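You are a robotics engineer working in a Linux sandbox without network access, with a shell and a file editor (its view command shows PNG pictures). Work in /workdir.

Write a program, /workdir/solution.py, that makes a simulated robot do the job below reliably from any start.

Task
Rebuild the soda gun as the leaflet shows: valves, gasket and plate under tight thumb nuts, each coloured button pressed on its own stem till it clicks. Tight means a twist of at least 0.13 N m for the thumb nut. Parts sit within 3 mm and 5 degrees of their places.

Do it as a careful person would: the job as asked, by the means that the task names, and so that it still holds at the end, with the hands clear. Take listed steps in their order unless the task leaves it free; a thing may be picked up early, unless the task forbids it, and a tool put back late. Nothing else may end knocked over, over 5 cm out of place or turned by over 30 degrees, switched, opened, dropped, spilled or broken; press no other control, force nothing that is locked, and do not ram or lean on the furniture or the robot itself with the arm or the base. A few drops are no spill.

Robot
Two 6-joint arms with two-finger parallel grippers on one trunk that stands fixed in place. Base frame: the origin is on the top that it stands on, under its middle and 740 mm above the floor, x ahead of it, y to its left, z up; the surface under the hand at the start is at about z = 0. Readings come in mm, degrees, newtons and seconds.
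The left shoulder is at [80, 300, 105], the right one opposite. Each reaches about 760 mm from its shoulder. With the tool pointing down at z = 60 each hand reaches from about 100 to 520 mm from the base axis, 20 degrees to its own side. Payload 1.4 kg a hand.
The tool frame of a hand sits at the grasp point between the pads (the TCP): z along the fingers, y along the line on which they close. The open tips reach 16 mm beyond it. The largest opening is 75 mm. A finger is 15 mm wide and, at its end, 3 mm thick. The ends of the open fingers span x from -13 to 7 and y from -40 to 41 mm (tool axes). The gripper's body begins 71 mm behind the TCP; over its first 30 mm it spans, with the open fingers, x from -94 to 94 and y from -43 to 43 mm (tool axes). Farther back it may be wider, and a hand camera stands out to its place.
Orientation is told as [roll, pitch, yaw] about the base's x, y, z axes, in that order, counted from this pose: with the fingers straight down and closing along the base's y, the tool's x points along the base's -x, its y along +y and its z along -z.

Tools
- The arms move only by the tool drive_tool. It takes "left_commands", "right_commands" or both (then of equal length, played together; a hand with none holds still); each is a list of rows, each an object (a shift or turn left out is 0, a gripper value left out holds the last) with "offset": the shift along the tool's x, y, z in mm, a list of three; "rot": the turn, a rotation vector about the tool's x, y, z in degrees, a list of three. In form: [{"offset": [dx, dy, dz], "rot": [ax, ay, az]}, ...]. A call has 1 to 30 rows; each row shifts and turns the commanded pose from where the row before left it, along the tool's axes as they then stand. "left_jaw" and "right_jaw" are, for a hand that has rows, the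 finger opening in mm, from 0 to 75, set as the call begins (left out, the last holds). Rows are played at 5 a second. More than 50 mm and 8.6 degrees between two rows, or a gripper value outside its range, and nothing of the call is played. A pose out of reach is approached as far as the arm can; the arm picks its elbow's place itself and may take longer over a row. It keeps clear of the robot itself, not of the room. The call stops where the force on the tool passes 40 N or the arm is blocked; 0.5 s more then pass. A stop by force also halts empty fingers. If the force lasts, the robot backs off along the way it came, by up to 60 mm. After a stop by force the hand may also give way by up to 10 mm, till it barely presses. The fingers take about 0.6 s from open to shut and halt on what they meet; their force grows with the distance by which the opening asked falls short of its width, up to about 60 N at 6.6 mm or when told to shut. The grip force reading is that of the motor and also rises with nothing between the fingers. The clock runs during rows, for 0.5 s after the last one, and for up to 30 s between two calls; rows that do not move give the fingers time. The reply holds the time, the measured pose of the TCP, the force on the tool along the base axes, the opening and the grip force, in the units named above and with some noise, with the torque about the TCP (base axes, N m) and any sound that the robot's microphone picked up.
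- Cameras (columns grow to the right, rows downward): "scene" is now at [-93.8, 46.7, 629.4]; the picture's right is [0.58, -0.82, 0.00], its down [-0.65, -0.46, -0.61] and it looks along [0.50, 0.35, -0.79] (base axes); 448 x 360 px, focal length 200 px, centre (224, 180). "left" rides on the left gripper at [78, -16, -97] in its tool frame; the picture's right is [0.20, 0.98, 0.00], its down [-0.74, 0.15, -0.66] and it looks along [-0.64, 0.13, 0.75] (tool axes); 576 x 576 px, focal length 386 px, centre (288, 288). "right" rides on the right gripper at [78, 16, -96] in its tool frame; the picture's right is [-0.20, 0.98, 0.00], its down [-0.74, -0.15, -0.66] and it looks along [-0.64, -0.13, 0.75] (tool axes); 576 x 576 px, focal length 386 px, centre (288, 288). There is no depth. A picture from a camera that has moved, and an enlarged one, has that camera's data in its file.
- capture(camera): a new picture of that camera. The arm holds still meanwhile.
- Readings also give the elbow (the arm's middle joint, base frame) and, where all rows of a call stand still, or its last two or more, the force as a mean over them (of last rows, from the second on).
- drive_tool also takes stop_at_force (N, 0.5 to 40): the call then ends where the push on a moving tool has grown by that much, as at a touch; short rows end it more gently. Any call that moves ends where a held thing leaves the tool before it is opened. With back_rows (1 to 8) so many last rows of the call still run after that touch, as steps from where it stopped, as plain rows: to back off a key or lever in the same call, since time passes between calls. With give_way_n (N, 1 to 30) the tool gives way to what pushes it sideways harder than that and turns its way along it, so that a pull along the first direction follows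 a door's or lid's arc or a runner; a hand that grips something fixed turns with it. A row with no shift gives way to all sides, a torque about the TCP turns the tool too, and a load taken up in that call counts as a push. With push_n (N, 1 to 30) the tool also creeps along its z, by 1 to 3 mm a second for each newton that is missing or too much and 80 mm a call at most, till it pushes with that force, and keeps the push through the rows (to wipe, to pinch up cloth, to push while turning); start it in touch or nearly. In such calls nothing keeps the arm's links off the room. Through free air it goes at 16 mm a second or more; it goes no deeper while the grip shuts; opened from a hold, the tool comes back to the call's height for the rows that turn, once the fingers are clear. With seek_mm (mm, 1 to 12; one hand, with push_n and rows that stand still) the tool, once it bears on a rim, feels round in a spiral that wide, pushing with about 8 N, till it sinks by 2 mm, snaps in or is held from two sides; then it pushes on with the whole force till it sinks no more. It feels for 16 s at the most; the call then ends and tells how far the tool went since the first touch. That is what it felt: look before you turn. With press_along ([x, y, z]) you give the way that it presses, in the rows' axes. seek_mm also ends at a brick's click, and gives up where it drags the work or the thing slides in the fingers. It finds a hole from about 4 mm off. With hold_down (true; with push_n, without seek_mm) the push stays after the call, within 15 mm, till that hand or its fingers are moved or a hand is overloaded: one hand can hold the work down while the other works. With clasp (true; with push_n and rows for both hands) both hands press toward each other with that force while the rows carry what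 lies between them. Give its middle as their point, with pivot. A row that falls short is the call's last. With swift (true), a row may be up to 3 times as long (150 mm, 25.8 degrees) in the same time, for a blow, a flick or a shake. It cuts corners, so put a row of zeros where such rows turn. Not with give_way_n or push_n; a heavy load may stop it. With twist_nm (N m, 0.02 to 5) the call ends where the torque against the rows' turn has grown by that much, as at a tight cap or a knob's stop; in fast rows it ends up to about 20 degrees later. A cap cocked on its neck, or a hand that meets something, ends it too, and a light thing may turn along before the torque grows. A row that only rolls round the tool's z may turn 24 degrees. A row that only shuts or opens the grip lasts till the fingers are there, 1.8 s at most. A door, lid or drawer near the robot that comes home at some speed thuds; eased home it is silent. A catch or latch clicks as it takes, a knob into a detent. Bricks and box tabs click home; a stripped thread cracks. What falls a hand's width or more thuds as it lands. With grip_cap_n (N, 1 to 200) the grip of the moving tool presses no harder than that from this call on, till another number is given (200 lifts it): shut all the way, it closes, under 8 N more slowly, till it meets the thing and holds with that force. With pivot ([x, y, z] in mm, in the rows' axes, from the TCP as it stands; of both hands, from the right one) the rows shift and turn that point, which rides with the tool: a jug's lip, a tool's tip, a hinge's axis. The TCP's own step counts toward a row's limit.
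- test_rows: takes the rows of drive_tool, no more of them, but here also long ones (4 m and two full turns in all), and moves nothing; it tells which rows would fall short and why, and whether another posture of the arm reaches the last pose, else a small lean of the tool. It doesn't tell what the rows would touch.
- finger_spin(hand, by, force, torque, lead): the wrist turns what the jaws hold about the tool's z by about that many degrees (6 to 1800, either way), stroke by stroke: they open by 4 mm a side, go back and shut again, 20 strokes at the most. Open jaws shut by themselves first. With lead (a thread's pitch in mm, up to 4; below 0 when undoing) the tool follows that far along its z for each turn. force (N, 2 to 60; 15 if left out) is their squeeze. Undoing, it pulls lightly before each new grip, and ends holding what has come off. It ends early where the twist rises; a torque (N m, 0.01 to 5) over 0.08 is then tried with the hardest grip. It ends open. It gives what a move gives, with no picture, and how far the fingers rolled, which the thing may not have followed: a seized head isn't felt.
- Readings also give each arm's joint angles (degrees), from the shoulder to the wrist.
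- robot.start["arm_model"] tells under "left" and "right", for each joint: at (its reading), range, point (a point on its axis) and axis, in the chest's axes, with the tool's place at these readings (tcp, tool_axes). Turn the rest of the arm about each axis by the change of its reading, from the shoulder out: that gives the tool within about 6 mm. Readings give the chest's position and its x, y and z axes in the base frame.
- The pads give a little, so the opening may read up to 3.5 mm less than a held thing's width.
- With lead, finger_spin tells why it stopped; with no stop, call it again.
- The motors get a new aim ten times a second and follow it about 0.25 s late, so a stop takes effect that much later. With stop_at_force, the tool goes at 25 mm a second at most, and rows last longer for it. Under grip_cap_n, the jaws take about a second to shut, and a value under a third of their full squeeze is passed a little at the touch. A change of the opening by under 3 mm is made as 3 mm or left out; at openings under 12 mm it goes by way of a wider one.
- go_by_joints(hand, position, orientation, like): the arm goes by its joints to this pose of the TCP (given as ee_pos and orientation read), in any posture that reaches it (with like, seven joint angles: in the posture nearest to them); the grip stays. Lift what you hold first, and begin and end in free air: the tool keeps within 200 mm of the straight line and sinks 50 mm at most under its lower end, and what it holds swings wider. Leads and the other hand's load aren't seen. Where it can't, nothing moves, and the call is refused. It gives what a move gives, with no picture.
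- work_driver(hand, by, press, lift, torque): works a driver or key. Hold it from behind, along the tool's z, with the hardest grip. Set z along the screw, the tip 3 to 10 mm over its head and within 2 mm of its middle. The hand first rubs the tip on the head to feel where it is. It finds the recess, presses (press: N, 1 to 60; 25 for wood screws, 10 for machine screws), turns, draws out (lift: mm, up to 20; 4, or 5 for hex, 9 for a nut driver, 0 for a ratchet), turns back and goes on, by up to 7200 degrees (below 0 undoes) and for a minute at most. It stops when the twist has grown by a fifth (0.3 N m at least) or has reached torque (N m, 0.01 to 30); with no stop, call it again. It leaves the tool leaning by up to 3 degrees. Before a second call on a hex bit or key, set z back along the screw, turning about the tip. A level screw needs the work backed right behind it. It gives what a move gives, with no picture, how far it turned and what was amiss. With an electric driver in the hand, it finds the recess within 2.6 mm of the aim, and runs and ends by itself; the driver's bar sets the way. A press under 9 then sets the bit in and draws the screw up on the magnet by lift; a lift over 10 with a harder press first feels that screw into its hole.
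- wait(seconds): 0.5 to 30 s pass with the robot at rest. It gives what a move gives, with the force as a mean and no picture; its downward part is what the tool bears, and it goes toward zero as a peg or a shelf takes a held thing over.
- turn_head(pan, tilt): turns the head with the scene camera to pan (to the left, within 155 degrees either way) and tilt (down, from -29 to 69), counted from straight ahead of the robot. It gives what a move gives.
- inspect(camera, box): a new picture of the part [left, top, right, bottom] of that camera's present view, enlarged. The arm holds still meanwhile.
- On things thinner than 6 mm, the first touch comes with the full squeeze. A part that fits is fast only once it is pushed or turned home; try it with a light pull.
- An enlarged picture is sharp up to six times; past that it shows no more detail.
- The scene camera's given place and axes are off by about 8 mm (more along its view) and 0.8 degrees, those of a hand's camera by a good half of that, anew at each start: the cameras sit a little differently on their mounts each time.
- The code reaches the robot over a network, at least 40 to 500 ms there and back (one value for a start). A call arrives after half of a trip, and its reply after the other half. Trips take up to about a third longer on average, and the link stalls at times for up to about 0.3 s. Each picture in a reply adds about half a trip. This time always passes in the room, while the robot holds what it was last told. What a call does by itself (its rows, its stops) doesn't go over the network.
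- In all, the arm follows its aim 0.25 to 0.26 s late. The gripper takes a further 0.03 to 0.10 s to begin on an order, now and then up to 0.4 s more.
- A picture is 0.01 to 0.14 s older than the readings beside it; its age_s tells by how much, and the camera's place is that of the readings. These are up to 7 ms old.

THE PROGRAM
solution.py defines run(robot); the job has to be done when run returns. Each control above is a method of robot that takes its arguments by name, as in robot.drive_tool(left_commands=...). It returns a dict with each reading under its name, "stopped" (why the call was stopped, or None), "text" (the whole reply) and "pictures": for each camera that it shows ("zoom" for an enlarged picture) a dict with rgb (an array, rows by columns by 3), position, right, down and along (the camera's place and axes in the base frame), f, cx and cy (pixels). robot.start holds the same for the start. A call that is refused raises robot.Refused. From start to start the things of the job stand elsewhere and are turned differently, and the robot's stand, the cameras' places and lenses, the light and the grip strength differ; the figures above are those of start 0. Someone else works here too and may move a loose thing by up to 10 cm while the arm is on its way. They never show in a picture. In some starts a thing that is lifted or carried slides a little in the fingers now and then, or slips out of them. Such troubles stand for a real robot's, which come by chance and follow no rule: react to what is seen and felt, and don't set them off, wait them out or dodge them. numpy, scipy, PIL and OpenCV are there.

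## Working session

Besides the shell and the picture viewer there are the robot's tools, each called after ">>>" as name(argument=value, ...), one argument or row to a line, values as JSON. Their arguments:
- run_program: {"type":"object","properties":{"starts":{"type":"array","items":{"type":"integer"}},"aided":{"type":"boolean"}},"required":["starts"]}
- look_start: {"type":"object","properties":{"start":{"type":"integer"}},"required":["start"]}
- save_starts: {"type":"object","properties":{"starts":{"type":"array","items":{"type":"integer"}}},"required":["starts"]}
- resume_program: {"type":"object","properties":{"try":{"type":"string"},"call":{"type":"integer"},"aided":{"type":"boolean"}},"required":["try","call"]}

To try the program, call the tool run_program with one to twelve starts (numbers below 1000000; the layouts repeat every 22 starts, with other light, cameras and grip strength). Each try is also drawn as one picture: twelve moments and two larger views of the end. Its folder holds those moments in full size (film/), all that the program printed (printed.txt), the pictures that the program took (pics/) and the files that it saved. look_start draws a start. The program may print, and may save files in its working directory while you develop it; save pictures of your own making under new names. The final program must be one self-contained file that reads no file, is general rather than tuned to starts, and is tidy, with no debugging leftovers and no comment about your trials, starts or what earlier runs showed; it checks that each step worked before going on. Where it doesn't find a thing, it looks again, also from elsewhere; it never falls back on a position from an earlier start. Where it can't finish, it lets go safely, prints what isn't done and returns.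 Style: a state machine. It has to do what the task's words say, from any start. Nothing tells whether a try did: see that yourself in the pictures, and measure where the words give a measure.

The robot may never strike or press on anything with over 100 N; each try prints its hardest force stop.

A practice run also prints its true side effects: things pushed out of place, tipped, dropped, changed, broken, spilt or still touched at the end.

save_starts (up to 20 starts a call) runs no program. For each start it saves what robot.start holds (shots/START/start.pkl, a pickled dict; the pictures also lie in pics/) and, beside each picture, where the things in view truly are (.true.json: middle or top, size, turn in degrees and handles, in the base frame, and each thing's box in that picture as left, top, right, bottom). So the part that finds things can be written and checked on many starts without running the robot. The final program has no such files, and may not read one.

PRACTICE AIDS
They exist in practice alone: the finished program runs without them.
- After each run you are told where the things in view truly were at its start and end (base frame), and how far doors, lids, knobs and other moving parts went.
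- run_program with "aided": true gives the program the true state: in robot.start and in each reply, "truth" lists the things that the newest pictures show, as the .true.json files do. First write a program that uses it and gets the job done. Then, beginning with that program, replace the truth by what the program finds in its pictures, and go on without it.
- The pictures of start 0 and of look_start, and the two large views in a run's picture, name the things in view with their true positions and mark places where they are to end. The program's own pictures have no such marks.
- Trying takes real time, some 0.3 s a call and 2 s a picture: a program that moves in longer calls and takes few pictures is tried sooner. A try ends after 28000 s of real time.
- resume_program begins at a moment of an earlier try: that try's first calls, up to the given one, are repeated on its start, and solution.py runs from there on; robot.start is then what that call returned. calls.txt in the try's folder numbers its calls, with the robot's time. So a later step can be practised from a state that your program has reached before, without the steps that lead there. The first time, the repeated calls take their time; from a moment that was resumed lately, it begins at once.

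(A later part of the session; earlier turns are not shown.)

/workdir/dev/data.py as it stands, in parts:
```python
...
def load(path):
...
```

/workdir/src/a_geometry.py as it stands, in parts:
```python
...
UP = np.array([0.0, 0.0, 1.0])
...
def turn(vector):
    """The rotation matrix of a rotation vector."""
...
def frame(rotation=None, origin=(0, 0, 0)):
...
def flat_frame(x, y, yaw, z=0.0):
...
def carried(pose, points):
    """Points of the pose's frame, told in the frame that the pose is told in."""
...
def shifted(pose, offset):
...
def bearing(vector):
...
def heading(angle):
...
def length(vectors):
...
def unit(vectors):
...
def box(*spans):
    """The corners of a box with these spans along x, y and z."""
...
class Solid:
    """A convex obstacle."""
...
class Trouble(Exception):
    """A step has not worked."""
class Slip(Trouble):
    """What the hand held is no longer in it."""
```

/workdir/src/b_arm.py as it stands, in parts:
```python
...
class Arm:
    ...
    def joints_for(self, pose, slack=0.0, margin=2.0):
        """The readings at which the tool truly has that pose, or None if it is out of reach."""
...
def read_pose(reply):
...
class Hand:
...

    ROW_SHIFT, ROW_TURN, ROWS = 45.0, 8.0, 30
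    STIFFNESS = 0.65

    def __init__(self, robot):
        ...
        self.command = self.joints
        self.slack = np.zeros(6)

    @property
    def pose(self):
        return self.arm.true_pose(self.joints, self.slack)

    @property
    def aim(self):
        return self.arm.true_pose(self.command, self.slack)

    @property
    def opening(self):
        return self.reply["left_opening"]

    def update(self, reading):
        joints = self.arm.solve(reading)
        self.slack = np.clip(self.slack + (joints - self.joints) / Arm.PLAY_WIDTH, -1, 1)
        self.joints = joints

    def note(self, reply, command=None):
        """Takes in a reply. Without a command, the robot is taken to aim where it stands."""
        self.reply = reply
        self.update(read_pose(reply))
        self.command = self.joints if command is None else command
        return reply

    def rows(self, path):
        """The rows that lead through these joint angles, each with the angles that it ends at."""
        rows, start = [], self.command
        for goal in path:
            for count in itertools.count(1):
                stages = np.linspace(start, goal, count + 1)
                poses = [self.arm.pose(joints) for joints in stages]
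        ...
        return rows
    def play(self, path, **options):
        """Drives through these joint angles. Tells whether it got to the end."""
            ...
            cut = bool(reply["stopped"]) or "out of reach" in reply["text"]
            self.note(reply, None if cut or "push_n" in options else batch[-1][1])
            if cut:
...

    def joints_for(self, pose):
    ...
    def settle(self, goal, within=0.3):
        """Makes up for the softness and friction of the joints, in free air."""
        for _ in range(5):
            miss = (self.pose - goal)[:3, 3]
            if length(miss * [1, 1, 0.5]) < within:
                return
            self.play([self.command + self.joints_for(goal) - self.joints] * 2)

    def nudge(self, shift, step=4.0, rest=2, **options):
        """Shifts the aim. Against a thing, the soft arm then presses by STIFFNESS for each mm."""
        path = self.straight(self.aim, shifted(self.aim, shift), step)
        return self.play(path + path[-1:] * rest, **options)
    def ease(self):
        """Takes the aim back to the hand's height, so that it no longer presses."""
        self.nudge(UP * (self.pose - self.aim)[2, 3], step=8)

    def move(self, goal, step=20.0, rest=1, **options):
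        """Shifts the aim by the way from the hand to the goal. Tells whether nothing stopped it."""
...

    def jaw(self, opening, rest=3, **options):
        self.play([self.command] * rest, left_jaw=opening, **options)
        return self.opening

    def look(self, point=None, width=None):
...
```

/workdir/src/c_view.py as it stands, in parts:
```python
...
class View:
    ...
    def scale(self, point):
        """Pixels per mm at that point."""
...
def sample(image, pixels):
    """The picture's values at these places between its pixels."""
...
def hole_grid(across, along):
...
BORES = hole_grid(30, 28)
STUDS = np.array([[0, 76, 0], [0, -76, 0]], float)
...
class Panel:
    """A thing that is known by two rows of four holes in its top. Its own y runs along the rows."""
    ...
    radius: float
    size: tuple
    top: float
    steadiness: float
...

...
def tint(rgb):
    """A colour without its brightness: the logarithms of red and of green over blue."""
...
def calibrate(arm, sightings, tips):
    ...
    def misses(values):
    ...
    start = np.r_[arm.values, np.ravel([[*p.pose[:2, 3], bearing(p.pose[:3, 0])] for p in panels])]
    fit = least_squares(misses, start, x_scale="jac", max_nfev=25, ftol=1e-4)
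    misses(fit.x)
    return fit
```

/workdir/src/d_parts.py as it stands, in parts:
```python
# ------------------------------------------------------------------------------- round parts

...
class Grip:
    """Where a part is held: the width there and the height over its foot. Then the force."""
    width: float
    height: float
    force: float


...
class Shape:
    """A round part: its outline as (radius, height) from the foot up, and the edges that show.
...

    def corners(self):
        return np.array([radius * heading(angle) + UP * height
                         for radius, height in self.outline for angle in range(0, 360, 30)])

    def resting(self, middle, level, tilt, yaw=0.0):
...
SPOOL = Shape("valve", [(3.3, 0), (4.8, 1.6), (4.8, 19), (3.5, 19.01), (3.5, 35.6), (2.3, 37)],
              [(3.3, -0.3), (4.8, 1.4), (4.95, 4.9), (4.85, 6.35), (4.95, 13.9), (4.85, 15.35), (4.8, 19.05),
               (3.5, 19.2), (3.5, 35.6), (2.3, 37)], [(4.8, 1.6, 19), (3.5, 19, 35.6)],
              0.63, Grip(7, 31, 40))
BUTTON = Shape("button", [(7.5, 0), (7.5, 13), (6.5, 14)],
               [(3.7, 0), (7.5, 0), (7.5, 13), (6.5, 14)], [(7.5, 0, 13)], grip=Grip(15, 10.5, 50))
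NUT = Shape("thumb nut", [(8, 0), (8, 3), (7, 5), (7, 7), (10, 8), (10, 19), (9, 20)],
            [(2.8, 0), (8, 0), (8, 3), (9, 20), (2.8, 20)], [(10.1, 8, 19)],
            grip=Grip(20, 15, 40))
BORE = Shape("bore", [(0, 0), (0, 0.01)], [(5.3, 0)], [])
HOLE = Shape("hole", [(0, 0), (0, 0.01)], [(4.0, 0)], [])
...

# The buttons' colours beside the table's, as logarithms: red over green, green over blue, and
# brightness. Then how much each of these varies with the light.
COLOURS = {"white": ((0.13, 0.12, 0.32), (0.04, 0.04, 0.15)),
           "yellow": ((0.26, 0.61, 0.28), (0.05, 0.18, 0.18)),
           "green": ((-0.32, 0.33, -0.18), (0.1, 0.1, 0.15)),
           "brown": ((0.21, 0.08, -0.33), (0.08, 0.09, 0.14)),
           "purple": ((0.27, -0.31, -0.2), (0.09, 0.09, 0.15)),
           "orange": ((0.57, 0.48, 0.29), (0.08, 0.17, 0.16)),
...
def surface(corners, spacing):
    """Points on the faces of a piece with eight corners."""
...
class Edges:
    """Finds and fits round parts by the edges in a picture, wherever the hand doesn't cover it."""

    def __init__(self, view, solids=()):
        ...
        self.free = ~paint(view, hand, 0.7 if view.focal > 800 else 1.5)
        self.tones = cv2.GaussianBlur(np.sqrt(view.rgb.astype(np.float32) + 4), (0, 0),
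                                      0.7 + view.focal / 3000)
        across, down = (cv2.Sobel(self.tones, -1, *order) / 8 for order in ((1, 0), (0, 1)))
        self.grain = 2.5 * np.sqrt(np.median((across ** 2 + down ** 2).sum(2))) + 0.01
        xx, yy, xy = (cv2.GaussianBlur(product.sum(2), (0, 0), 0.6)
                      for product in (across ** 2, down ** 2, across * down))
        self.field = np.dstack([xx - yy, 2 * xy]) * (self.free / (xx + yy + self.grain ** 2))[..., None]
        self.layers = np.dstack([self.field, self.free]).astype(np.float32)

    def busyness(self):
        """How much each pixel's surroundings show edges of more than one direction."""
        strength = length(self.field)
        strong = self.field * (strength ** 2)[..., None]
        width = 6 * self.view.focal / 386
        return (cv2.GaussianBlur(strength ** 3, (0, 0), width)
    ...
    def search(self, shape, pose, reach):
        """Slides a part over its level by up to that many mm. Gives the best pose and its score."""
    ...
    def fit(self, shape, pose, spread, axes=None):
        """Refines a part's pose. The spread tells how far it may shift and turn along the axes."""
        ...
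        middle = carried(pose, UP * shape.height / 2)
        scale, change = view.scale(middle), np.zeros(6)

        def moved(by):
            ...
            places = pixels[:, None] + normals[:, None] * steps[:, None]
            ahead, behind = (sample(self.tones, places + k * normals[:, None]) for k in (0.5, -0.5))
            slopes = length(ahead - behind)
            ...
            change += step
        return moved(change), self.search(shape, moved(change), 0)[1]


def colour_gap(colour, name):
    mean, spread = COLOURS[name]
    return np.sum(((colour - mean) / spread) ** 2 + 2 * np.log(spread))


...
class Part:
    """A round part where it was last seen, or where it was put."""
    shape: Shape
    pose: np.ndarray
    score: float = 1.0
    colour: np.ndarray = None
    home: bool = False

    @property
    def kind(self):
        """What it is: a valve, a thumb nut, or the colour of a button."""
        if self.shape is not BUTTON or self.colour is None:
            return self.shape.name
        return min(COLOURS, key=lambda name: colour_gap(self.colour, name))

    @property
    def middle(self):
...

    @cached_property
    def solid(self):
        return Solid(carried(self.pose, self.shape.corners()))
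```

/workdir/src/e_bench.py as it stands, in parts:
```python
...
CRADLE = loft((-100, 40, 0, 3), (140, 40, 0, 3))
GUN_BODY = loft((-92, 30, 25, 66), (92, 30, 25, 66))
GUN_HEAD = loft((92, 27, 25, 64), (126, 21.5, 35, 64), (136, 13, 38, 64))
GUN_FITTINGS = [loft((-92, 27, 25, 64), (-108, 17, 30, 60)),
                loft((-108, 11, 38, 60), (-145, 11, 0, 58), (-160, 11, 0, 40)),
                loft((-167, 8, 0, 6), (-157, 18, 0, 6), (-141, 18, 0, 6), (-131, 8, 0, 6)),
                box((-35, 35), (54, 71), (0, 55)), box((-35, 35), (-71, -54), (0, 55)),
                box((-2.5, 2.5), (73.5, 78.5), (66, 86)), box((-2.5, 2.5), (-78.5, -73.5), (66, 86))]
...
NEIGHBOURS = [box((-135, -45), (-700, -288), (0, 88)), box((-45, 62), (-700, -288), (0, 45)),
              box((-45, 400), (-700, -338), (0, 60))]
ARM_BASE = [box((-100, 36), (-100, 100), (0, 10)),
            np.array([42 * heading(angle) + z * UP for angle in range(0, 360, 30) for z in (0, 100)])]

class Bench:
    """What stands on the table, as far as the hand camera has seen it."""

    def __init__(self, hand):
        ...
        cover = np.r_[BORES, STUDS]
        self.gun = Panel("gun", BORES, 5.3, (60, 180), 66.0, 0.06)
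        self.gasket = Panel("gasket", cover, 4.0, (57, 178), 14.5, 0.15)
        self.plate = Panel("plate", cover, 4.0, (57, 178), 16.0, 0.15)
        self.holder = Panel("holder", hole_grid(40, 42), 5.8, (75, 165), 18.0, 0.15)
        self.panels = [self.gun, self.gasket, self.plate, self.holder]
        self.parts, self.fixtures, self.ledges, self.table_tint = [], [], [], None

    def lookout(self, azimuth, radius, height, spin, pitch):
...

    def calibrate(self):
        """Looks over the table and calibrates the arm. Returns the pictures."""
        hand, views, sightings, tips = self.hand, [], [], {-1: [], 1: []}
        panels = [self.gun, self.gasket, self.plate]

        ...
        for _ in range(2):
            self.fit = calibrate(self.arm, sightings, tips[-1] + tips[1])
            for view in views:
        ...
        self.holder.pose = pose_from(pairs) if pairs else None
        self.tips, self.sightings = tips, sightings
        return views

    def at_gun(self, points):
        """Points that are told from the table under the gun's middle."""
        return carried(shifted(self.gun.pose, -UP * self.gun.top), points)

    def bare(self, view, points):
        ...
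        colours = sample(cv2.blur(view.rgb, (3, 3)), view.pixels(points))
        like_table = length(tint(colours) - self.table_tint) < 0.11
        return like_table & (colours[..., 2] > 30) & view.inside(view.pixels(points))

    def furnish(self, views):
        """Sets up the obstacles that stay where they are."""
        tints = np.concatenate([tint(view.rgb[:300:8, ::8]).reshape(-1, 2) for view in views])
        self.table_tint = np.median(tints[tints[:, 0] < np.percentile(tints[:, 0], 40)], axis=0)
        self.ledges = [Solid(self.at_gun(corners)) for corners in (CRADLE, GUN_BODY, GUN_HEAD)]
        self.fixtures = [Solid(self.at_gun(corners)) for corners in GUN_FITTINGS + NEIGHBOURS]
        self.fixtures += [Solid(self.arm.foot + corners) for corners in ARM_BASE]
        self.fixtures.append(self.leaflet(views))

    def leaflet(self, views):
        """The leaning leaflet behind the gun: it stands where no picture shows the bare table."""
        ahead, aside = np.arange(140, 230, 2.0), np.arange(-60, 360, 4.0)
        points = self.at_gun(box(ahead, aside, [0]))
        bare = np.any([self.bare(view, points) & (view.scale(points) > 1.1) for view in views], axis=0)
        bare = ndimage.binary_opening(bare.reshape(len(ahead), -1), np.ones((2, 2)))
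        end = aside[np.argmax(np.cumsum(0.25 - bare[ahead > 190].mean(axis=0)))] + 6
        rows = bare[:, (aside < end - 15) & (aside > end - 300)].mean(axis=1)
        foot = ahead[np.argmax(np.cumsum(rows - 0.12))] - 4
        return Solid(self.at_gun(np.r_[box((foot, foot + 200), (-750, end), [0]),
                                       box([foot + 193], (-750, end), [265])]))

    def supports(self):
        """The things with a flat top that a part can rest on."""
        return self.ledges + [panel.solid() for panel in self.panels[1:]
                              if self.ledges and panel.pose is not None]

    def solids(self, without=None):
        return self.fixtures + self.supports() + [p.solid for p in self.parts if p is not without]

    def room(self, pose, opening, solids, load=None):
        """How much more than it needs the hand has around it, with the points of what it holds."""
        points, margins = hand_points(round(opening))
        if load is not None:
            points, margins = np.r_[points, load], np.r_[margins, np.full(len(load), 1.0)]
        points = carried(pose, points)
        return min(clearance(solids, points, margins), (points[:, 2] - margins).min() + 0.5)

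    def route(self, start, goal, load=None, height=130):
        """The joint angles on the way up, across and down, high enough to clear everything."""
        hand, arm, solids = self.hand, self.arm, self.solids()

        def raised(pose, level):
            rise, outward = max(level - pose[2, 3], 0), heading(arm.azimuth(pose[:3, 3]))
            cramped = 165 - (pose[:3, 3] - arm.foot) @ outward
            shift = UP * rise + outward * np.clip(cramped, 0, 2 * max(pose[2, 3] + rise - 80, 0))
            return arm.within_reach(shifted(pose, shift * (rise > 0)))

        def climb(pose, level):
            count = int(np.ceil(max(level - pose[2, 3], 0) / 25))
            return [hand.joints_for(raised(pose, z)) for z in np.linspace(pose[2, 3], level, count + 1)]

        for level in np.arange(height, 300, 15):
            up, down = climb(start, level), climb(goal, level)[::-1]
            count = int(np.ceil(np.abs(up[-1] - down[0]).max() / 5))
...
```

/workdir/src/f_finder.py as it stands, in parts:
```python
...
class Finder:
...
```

View /workdir/out/a.png

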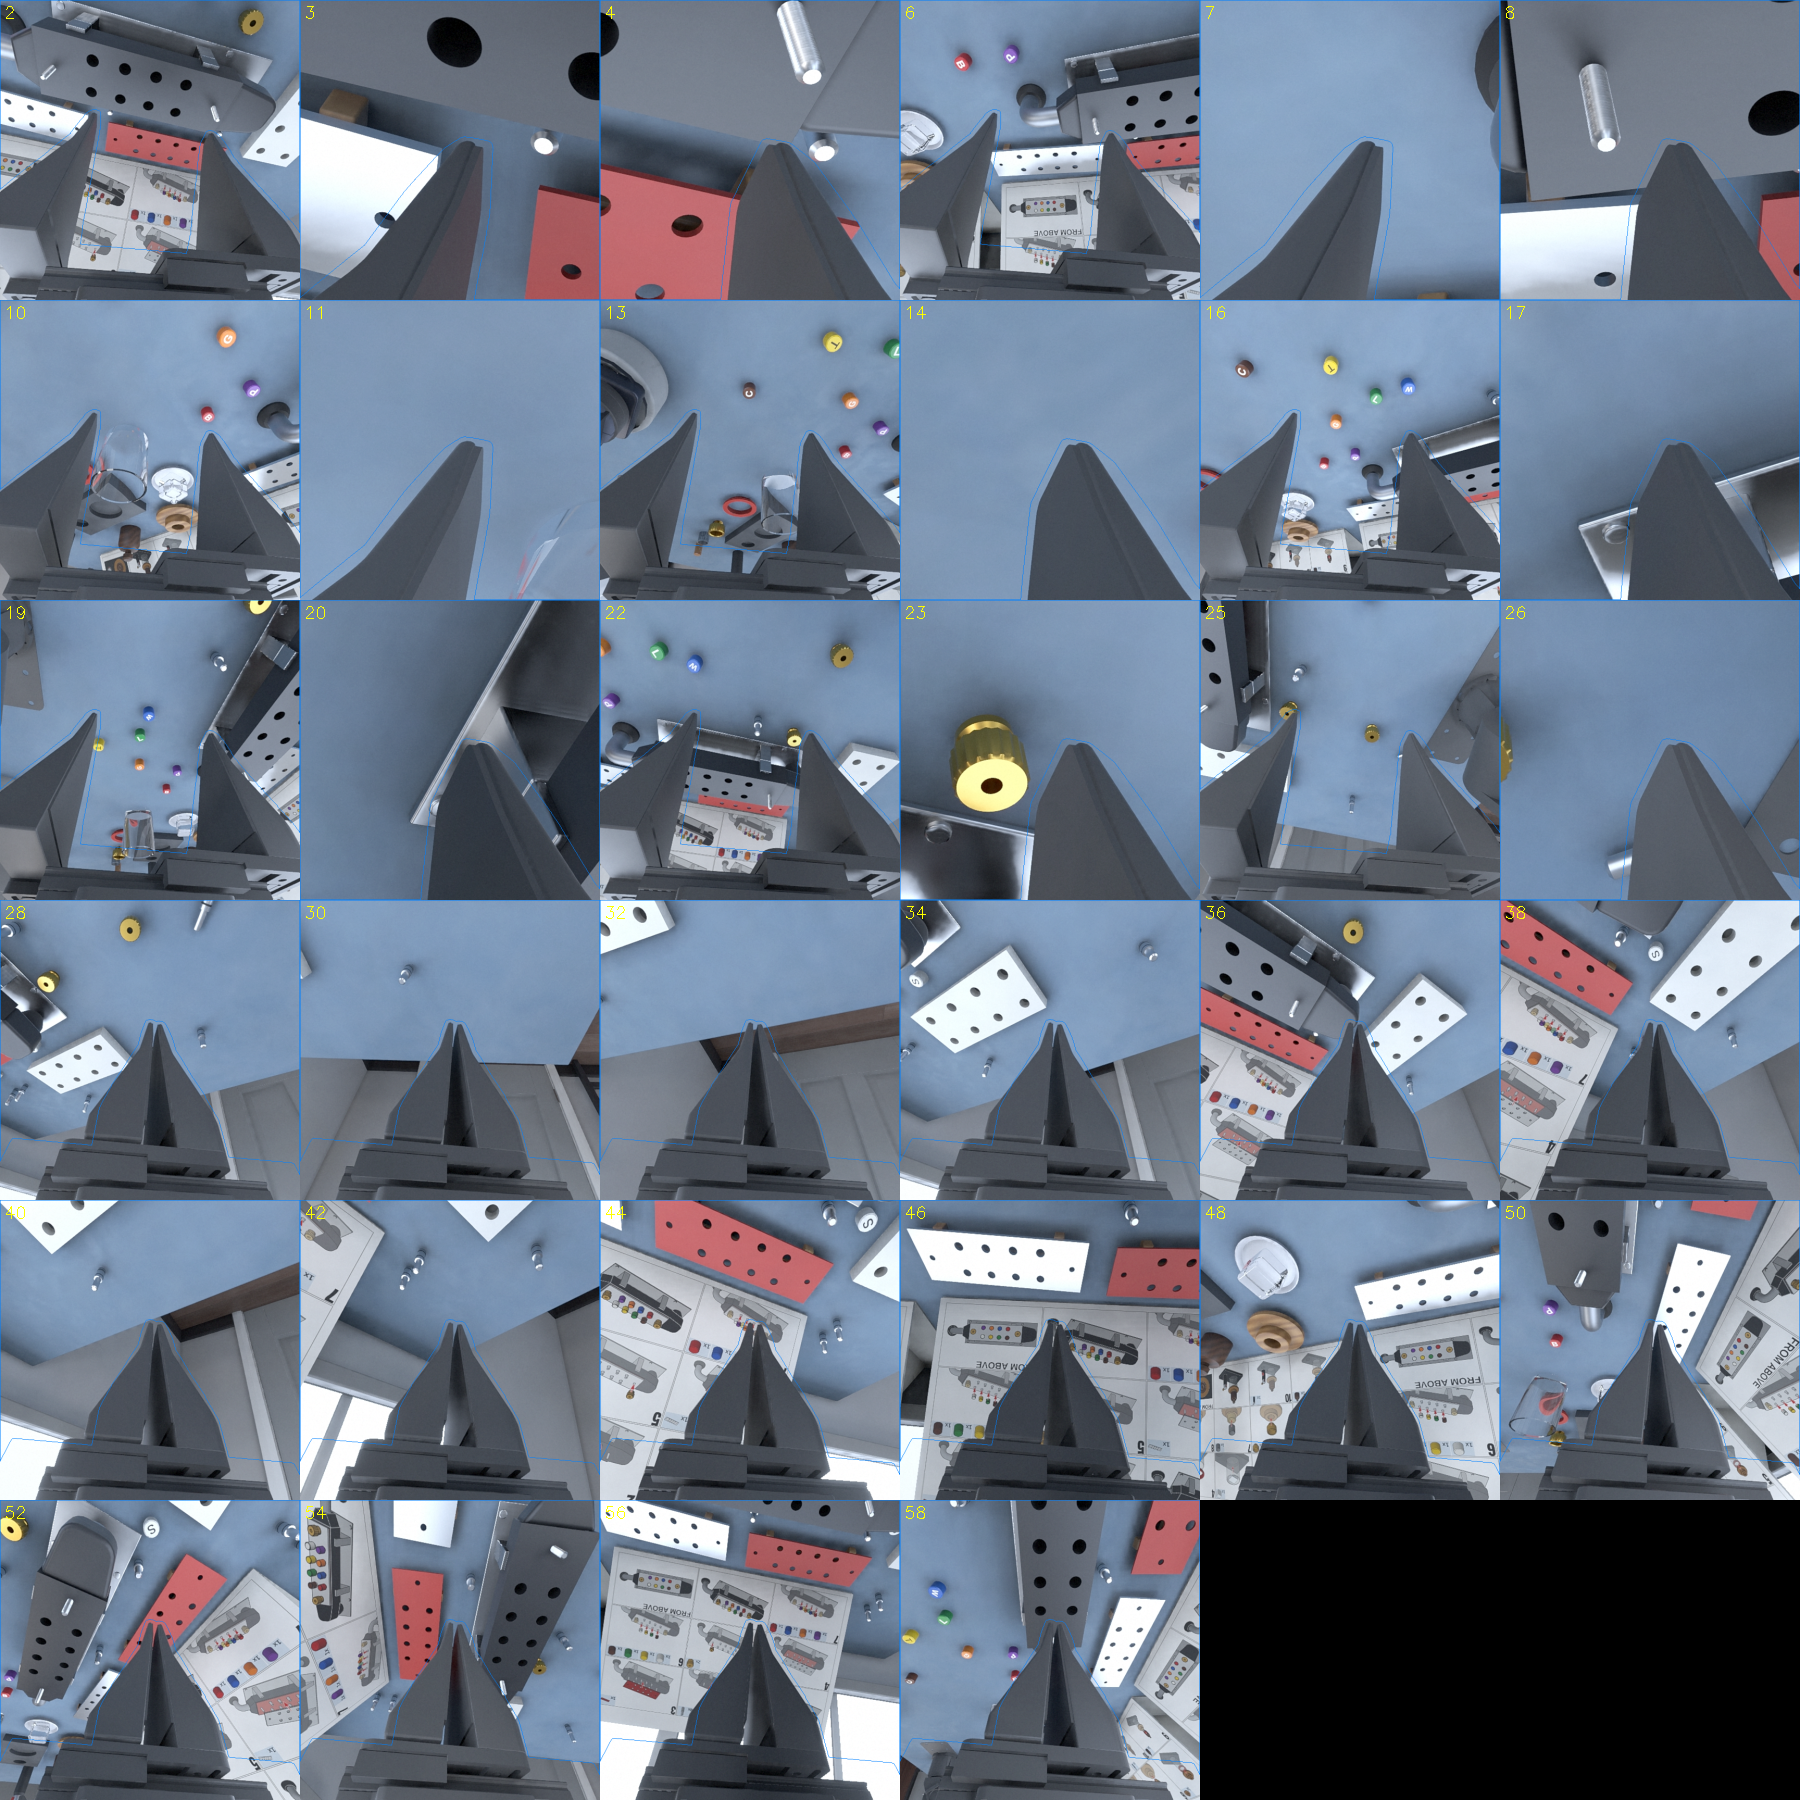

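```bash
cd /workdir; cp -r src /tmp/src_before_job; python3 - <<'E'
import re
def sub(path, old, new, count=1):
    s=open(path).read(); assert old in s, (path, old); open(path,'w').write(s.replace(old,new,count))

# ---- hand
p='src/b_arm.py'
sub(p,'''    ROW_SHIFT, ROW_TURN, ROWS = 45.0, 8.0, 30
    STIFFNESS = 0.65
''','''    ROW_SHIFT, ROW_TURN, ROWS = 45.0, 8.0, 30
''')
sub(p,'''        self.slack = np.zeros(6)

''','''        self.slack = np.zeros(6)
        self.droop = 0.0
        self.held_width = None
        self.snapped = False

''')
sub(p,'''    def update(self, reading):''','''    @property
    def overdrive(self):
        """How far the aim lies below what the hand bears on. Each mm presses by about 0.6 N."""
        return (self.pose - self.aim)[2, 3] + self.droop

    def update(self, reading):''')
sub(p,'''    def note(self, reply, command=None):
        """Takes in a reply. Without a command, the robot is taken to aim where it stands."""
        self.reply = reply
        self.update(read_pose(reply))
        self.command = self.joints if command is None else command
        return reply
''','''    def note(self, reply, command=None):
        """Takes in a reply. Without a command, the robot is taken to aim where it stands."""
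        self.reply = reply
        self.update(read_pose(reply))
        self.command = self.joints if command is None else command
        self.snapped |= any(line.startswith("heard") and ("snap" in line or "click" in line)
                            for line in reply["text"].splitlines())
        if self.held_width and self.opening < self.held_width / 2:
            self.held_width = None
            raise Slip("a part has slipped out of the hand")
''')
sub(p,'''self.note(reply, None if cut or "push_n" in options else batch[-1][1])''','''self.note(reply, None if cut else batch[-1][1])''')
sub(p,'''        for _ in range(5):
            miss = (self.pose - goal)[:3, 3]
            if length(miss * [1, 1, 0.5]) < within:
                return
            self.play([self.command + self.joints_for(goal) - self.joints] * 2)

    def nudge(self, shift, step=4.0, rest=2, **options):
        """Shifts the aim. Against a thing, the soft arm then presses by STIFFNESS for each mm."""
''','''        for attempt in range(5):
            miss = length((self.pose - goal)[:3, 3] * [1, 1, 0.5])
            if miss < within:
                break
            if attempt > 1 and miss > 2:
                raise Trouble("something is in the hand's way")
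            self.play([self.command + self.joints_for(goal) - self.joints] * 2)
        self.droop = (self.aim - self.pose)[2, 3]

    def nudge(self, shift, step=4.0, rest=2, **options):
        """Shifts the aim, also beyond what the hand can follow."""
''')
sub(p,'''        self.nudge(UP * (self.pose - self.aim)[2, 3], step=8)
''','''        self.nudge(UP * self.overdrive, step=8)
''')
sub(p,'''    def jaw(self, opening, rest=3, **options):
        self.play([self.command] * rest, left_jaw=opening, **options)
        return self.opening
''','''    def reach(self, goal, within=0.6):
        """Goes straight and slowly to a pose in free air, and comes to rest there."""
        self.move(goal, step=max(length((goal - self.pose)[:3, 3]) / 4, 4))
        self.settle(goal, within)

    def grip(self, width, force):
        self.play([self.command] * (6 + int(width / 15)), left_jaw=0, grip_cap_n=force)
        if not -3.6 < self.opening - width < 3.5:
            raise Trouble("the jaws have not caught the part")
        self.held_width = width

    def release(self, opening):
        self.held_width = None
        self.play([self.command] * 3, left_jaw=opening)
''')

# ---- parts
p='src/d_parts.py'
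sub(p,'''# ------------------------------------------------------------------------------- round parts''','''# ------------------------------------------------------------------------------------- parts''')
sub(p,'''    """Where a part is held: the width there and the height over its foot. Then the force."""
    width: float
    height: float
    force: float
''','''    """How a part is held: its width there, the height over its foot, and the force.

    The overhang is how far the fingertips may come down on what the part rests on.
    """
    width: float
    height: float
    force: float
    overhang: float = 0.0
''')
sub(p,'''    def corners(self):
        return np.array([radius * heading(angle) + UP * height
                         for radius, height in self.outline for angle in range(0, 360, 30)])
''','''    @property
    def frame_width(self):
        """How many mm a close picture of it should span."""
        return 45 + self.height * 0.7

    def corners(self):
        return np.array([radius * heading(angle) + UP * height
                         for radius, height in self.outline for angle in range(0, 360, 30)])

    def nearest(self, pose, target):
        """The pose at the target that takes the least turn from this one."""
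        axis = np.cross(pose[:3, 2], target[:3, 2])
        swing = unit(axis) * bearing([pose[:3, 2] @ target[:3, 2], length(axis)])
        return frame(turn(swing) @ pose[:3, :3], target[:3, 3])
''')
s=open(p).read()
a=s.index('BORE = Shape(');b=s.index("# The buttons' colours")
s=s[:a]+'''ROUND = [SPOOL, BUTTON, NUT]
# What the parts go into or onto, each told from its top.
BORE = Shape("bore", [(0, -0.01), (0, 0)], [(5.3, 0)], [])
HOLE = Shape("hole", [(0, -0.01), (0, 0)], [(4.5, 0)], [])
STEM = Shape("stem", [(3.5, -11), (3.5, -1.4), (2.3, 0)], [(3.5, -1.4), (2.3, 0)], [(3.5, -10, -1.4)], 0.7)
STUD = Shape("stud", [(2.5, -13), (2.5, -1.5), (1.5, 0)], [(2.5, -1.5), (1.5, 0)], [(2.5, -12, -1.5)], 0.7)


@dataclass(eq=False)
class Pattern:
    """Round marks at the places of the bores, which are found and fitted as one thing."""
    mark: Shape
    height: float = 0.0
    clarity: float = 0.8

    def edges(self, pose, eye, spacing):
        edges = [self.mark.edges(pose @ frame(None, place + UP * self.height), eye, spacing)
                 for place in BORES]
        return tuple(map(np.concatenate, zip(*edges)))


@dataclass(eq=False)
class Sheet(Pattern):
    """The gasket or the plate. Its own y runs along it."""
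    name: str = ""
    grip: Grip = None
    frame_width = 150

    def corners(self):
        return surface(box((-28.5, 28.5), (-89, 89), (0, self.height)), 15)

    def nearest(self, pose, target):
        return target @ flat_frame(0, 0, 0 if pose[:3, 0] @ target[:3, 0] > 0 else 180)

    def edges(self, pose, eye, spacing):
        points, directions = super().edges(pose, eye, spacing)
        sides = carried(pose, box((-28.5, 28.5), np.arange(-56, 56, 1.5 * spacing), [self.height]))
        return np.r_[points, sides], np.r_[directions, np.tile(pose[:3, 1], (len(sides), 1))]


GASKET = Sheet(HOLE, 2.5, 0.7, "gasket", Grip(57, 1.2, 15, 5))
PLATE = Sheet(HOLE, 4.0, 0.7, "plate", Grip(57, 2, 45, 5))

'''+s[b:]
open(p,'w').write(s)
sub(p,'''        self.tones = cv2.GaussianBlur(np.sqrt(view.rgb.astype(np.float32) + 4), (0, 0),
                                      0.7 + view.focal / 3000)
        across, down = (cv2.Sobel(self.tones, -1, *order) / 8 for order in ((1, 0), (0, 1)))
''','''        tones = self.tones()
        across, down = (cv2.Sobel(tones, -1, *order) / 8 for order in ((1, 0), (0, 1)))
''')
sub(p,'''        self.field = np.dstack([xx - yy, 2 * xy]) * (self.free / (xx + yy + self.grain ** 2))[..., None]
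        self.layers = np.dstack([self.field, self.free]).astype(np.float32)

''','''        field = np.dstack([xx - yy, 2 * xy]) * (self.free / (xx + yy + self.grain ** 2))[..., None]
        self.layers = np.dstack([field, self.free]).astype(np.float32)

    def tones(self):
        return cv2.GaussianBlur(np.sqrt(self.view.rgb.astype(np.float32) + 4), (0, 0),
                                0.7 + self.view.focal / 3000)

''')
sub(p,'''        strength = length(self.field)
        strong = self.field * (strength ** 2)[..., None]
''','''        strength = length(self.layers[..., :2])
        strong = self.layers[..., :2] * (strength ** 2)[..., None]
''')
sub(p,'''        scale, change = view.scale(middle), np.zeros(6)
''','''        scale, change, tones = view.scale(middle), np.zeros(6), self.tones()
''')
sub(p,'sample(self.tones, places','sample(tones, places')
sub(p,'"""Finds and fits round parts by','"""Finds and fits parts by')
sub(p,'''        return moved(change), self.search(shape, moved(change), 0)[1]
''','''        return moved(change), self.search(shape, moved(change), 0)[1]

    def locate(self, shape, poses, reach, spread, axes=None):
        """The refined pose and the score of the one among these poses that fits best."""
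        pose = max((self.search(shape, pose, reach) for pose in poses), key=lambda found: found[1])[0]
        return self.fit(shape, pose, spread, axes)
''')
sub(p,'''    """A round part where it was last seen, or where it was put."""
    shape: Shape
    pose: np.ndarray
    score: float = 1.0
    colour: np.ndarray = None
    home: bool = False
''','''    """A part where it was last seen, or where it was put. Its pose is that of its foot."""
    shape: Shape
    pose: np.ndarray
    score: float = 1.0
    colour: np.ndarray = None
    attempts: int = 0
''')
sub(p,'''        """What it is: a valve, a thumb nut, or the colour of a button."""
        if self.shape is not BUTTON or self.colour is None:
            return self.shape.name
        return min(COLOURS, key=lambda name: colour_gap(self.colour, name))
''','''        if self.shape is not BUTTON or self.colour is None:
            return self.shape.name
        return min(COLOURS, key=lambda name: colour_gap(self.colour, name)) + " button"
''')
sub(p,'''    @cached_property
    def solid(self):
        return Solid(carried(self.pose, self.shape.corners()))
''','''    @property
    def lying(self):
        return 45 < self.tilt < 135

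    @cached_property
    def solid(self):
        return Solid(carried(self.pose, self.shape.corners()))


@dataclass(eq=False)
class Seat:
    """Where a part belongs, with the pose that it rests in there.

    On its way down, the part's foot meets the mark at the depth above that pose.
    """
    kind: str
    shape: Shape
    pose: np.ndarray
    depth: float
    mark: Shape = None
    done: bool = False

    @property
    def rim(self):
        return shifted(self.pose, UP * self.depth)

    def bears(self, part):
        offset = (part.pose - self.pose)[:3, 3]
        return part.shape is self.shape and length(offset * [1, 1, 0.45]) < 3.2 and part.tilt < 12
''')

# ---- bench
p='src/e_bench.py'
sub(p,'''ARM_BASE = [''','''# What the gasket or the plate lies on at first, from the table under its middle.
REST = [box((-30, 30), (55, 65), (0, 12)), box((-30, 30), (-65, -55), (0, 12)),
        box((-6, 6), (-55, 55), (0, 12))]
ARM_BASE = [''')
sub(p,'''        self.gasket = Panel("gasket", cover, 4.0, (57, 178), 14.5, 0.15)
        self.plate = Panel("plate", cover, 4.0, (57, 178), 16.0, 0.15)
        self.holder = Panel("holder", hole_grid(40, 42), 5.8, (75, 165), 18.0, 0.15)
        self.panels = [self.gun, self.gasket, self.plate, self.holder]
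        self.parts, self.fixtures, self.ledges, self.table_tint = [], [], [], None
''','''        self.holder = Panel("holder", hole_grid(40, 42), 5.8, 18.0, 0.15)
        self.covers = {sheet: Panel(sheet.name, cover, 4.0, 12 + sheet.height, 0.15)
                       for sheet in (GASKET, PLATE)}
        self.parts, self.seats, self.fixtures, self.ledges = [], [], [], []
        self.table_colour = None
''')
sub(p,'Panel("gun", BORES, 5.3, (60, 180), 66.0, 0.06)','Panel("gun", BORES, 5.3, 66.0, 0.06)')
sub(p,'panels = [self.gun, self.gasket, self.plate]','panels = [self.gun, *self.covers.values()]')
sub(p,'self.fit = calibrate(','calibrate(')
sub(p,'''        self.tips, self.sightings = tips, sightings
''','')
sub(p,'''        like_table = length(tint(colours) - self.table_tint) < 0.11
''','''        like_table = length(tint(colours) - tint(self.table_colour)) < 0.11
''')
s=open(p).read()
a=s.index('    def furnish(');b=s.index('    def leaflet(')
s=s[:a]+'''    def furnish(self, views):
        """Sets up the obstacles, the sheets and the seats."""
        colours = np.concatenate([view.rgb[:300:8, ::8].reshape(-1, 3) for view in views])
        warmth = tint(colours)[:, 0]
        self.table_colour = np.median(colours[warmth < np.percentile(warmth, 40)], axis=0)
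        self.ledges = [Solid(self.at_gun(corners)) for corners in (CRADLE, GUN_BODY, GUN_HEAD)]
        self.fixtures = [Solid(self.at_gun(corners)) for corners in GUN_FITTINGS + NEIGHBOURS]
        self.fixtures += [Solid(self.arm.foot + corners) for corners in ARM_BASE]
        self.fixtures.append(self.leaflet(views))
        if self.holder.pose is not None:
            self.ledges.append(Solid(carried(self.holder.footing, HOLDER)))
        for sheet, panel in self.covers.items():
            if panel.pose is not None:
                self.parts.append(Part(sheet, shifted(panel.pose, -UP * sheet.height)))
                self.fixtures += [Solid(carried(panel.footing, corners)) for corners in REST]
        self.seats = [Seat(kind, shape, self.gun.footing @ frame(None, place + UP * rest), rim - rest, mark)
                      for kind, shape, place, rest, rim, mark in LEAFLET]

'''+s[b:]
a=s.index('    def supports(');b=s.index('    def room(')
s=s[:a]+'''    def supports(self):
        """The things with a flat top that a part can rest on."""
        return self.ledges + [part.solid for part in self.parts if part.shape not in ROUND]

    def solids(self, without=None):
        return self.fixtures + self.ledges + [part.solid for part in self.parts if part is not without]

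    def sockets(self):
        """A part for each free hole, stem and stud that one could stand in or on."""
        stage = next(seat.shape for seat in self.seats if not seat.done)
        parts = [Part(stage, seat.pose) for seat in self.seats if seat.shape is stage and not seat.done]
        if self.holder.pose is not None and stage is SPOOL:
            parts += [Part(SPOOL, frame(None, hole - 12.5 * UP))
                      for hole in carried(self.holder.pose, self.holder.holes)]
        return parts

    def fitted(self, part):
        return any(seat.done and seat.bears(part) for seat in self.seats)

    def admit(self, part):
        """Enters a part in the list, in place of whatever was thought to be there."""
        def same(other):
            if part.shape in ROUND and other.shape in ROUND:
                return length(other.middle - part.middle) < 9.5 and not self.fitted(other)
            return other.shape is part.shape

        self.parts = [other for other in self.parts if not same(other)] + [part]

    def forget(self, part):
        self.parts = [other for other in self.parts if other is not part]

'''+s[b:]
s=s.replace('''carried(shifted(self.gun.pose, -UP * self.gun.top), points)''','''carried(self.gun.footing, points)''')
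s=s.replace('''ARM_BASE = [''','''HOLDER = box((-37.5, 37.5), (-82.5, 82.5), (0, 18))
ARM_BASE = [''',1)
s=s.replace('''

class Bench:''','''
# The leaflet's steps: kind, shape and place of each part, the heights of its foot where it comes
# to rest and where it first meets the gun, and what it meets there.
BUTTON_BORES = {"white": 3, "yellow": 2, "green": 1, "brown": 0, "purple": 7, "orange": 6, "blue": 5, "red": 4}
LEAFLET = ([("valve", SPOOL, bore, 46.3, 66, BORE) for bore in BORES]
           + [("gasket", GASKET, 0, 66, 86, None), ("plate", PLATE, 0, 68.5, 86, None)]
           + [("thumb nut", NUT, stud, 77.3, 86, STUD) for stud in STUDS]
           + [(f"{colour} button", BUTTON, BORES[k], 76.5, 83.4, STEM) for colour, k in BUTTON_BORES.items()])
NUT_HOME = 72.4


class Bench:''',1)
open(p,'w').write(s)

p='src/c_view.py'
sub(p,'''    size: tuple
''','')
sub(p,'''    def solid(self):
        wide, long = np.divide(self.size, 2)
        return Solid(carried(self.pose, box((-wide, wide), (-long, long), (-self.top, 0))))
''','''    @property
    def footing(self):
        """Its pose, taken down to the table."""
        return shifted(self.pose, -UP * self.top)
''')
sub(p,'''    fit = least_squares(misses, start, x_scale="jac", max_nfev=25, ftol=1e-4)
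    misses(fit.x)
    return fit
''','''    misses(least_squares(misses, start, x_scale="jac", max_nfev=25, ftol=1e-4).x)
''')
E
grep -n "left the tool" -r runs/*/printed.txt | head -3; python3 - <<'E'
import pickle,glob
for f in sorted(glob.glob('/workdir/runs/02*/data.pkl')):
    D=pickle.load(open(f,'rb'))
    for n,name,k,r in D['log']:
        if 'left the tool' in r['text'] or 'heard' in r['text']: print(f,n,name,repr(r['stopped']),[l for l in r['text'].split('\n') if 'left the' in l or 'heard' in l],r.get('left_opening'),[a for a in r if 'hear' in a or 'sound' in a])
E
```

```text
runs/020_start0/printed.txt:59:  stroke 14 0.7 [15.1   4.7  -0.69] [0.01, -0.12, 0.01] [0. 0. 0. 0. 0. 0.] [0.7, -1.0, -1.7] 1.6 ['stopped in row 14 (left hand): the held thing left the tool; the commanded pose is now the measured one']
/workdir/runs/020_start0/data.pkl 465 drive_tool 'stopped in row 14 (left hand): the held thing left the tool; the commanded pose is now the measured one' ['stopped in row 14 (left hand): the held thing left the tool; the commanded pose is now the measured one'] 1.6 []
/workdir/runs/022_start0/data.pkl 645 drive_tool None ['heard: snap'] 14.0 ['heard']
```

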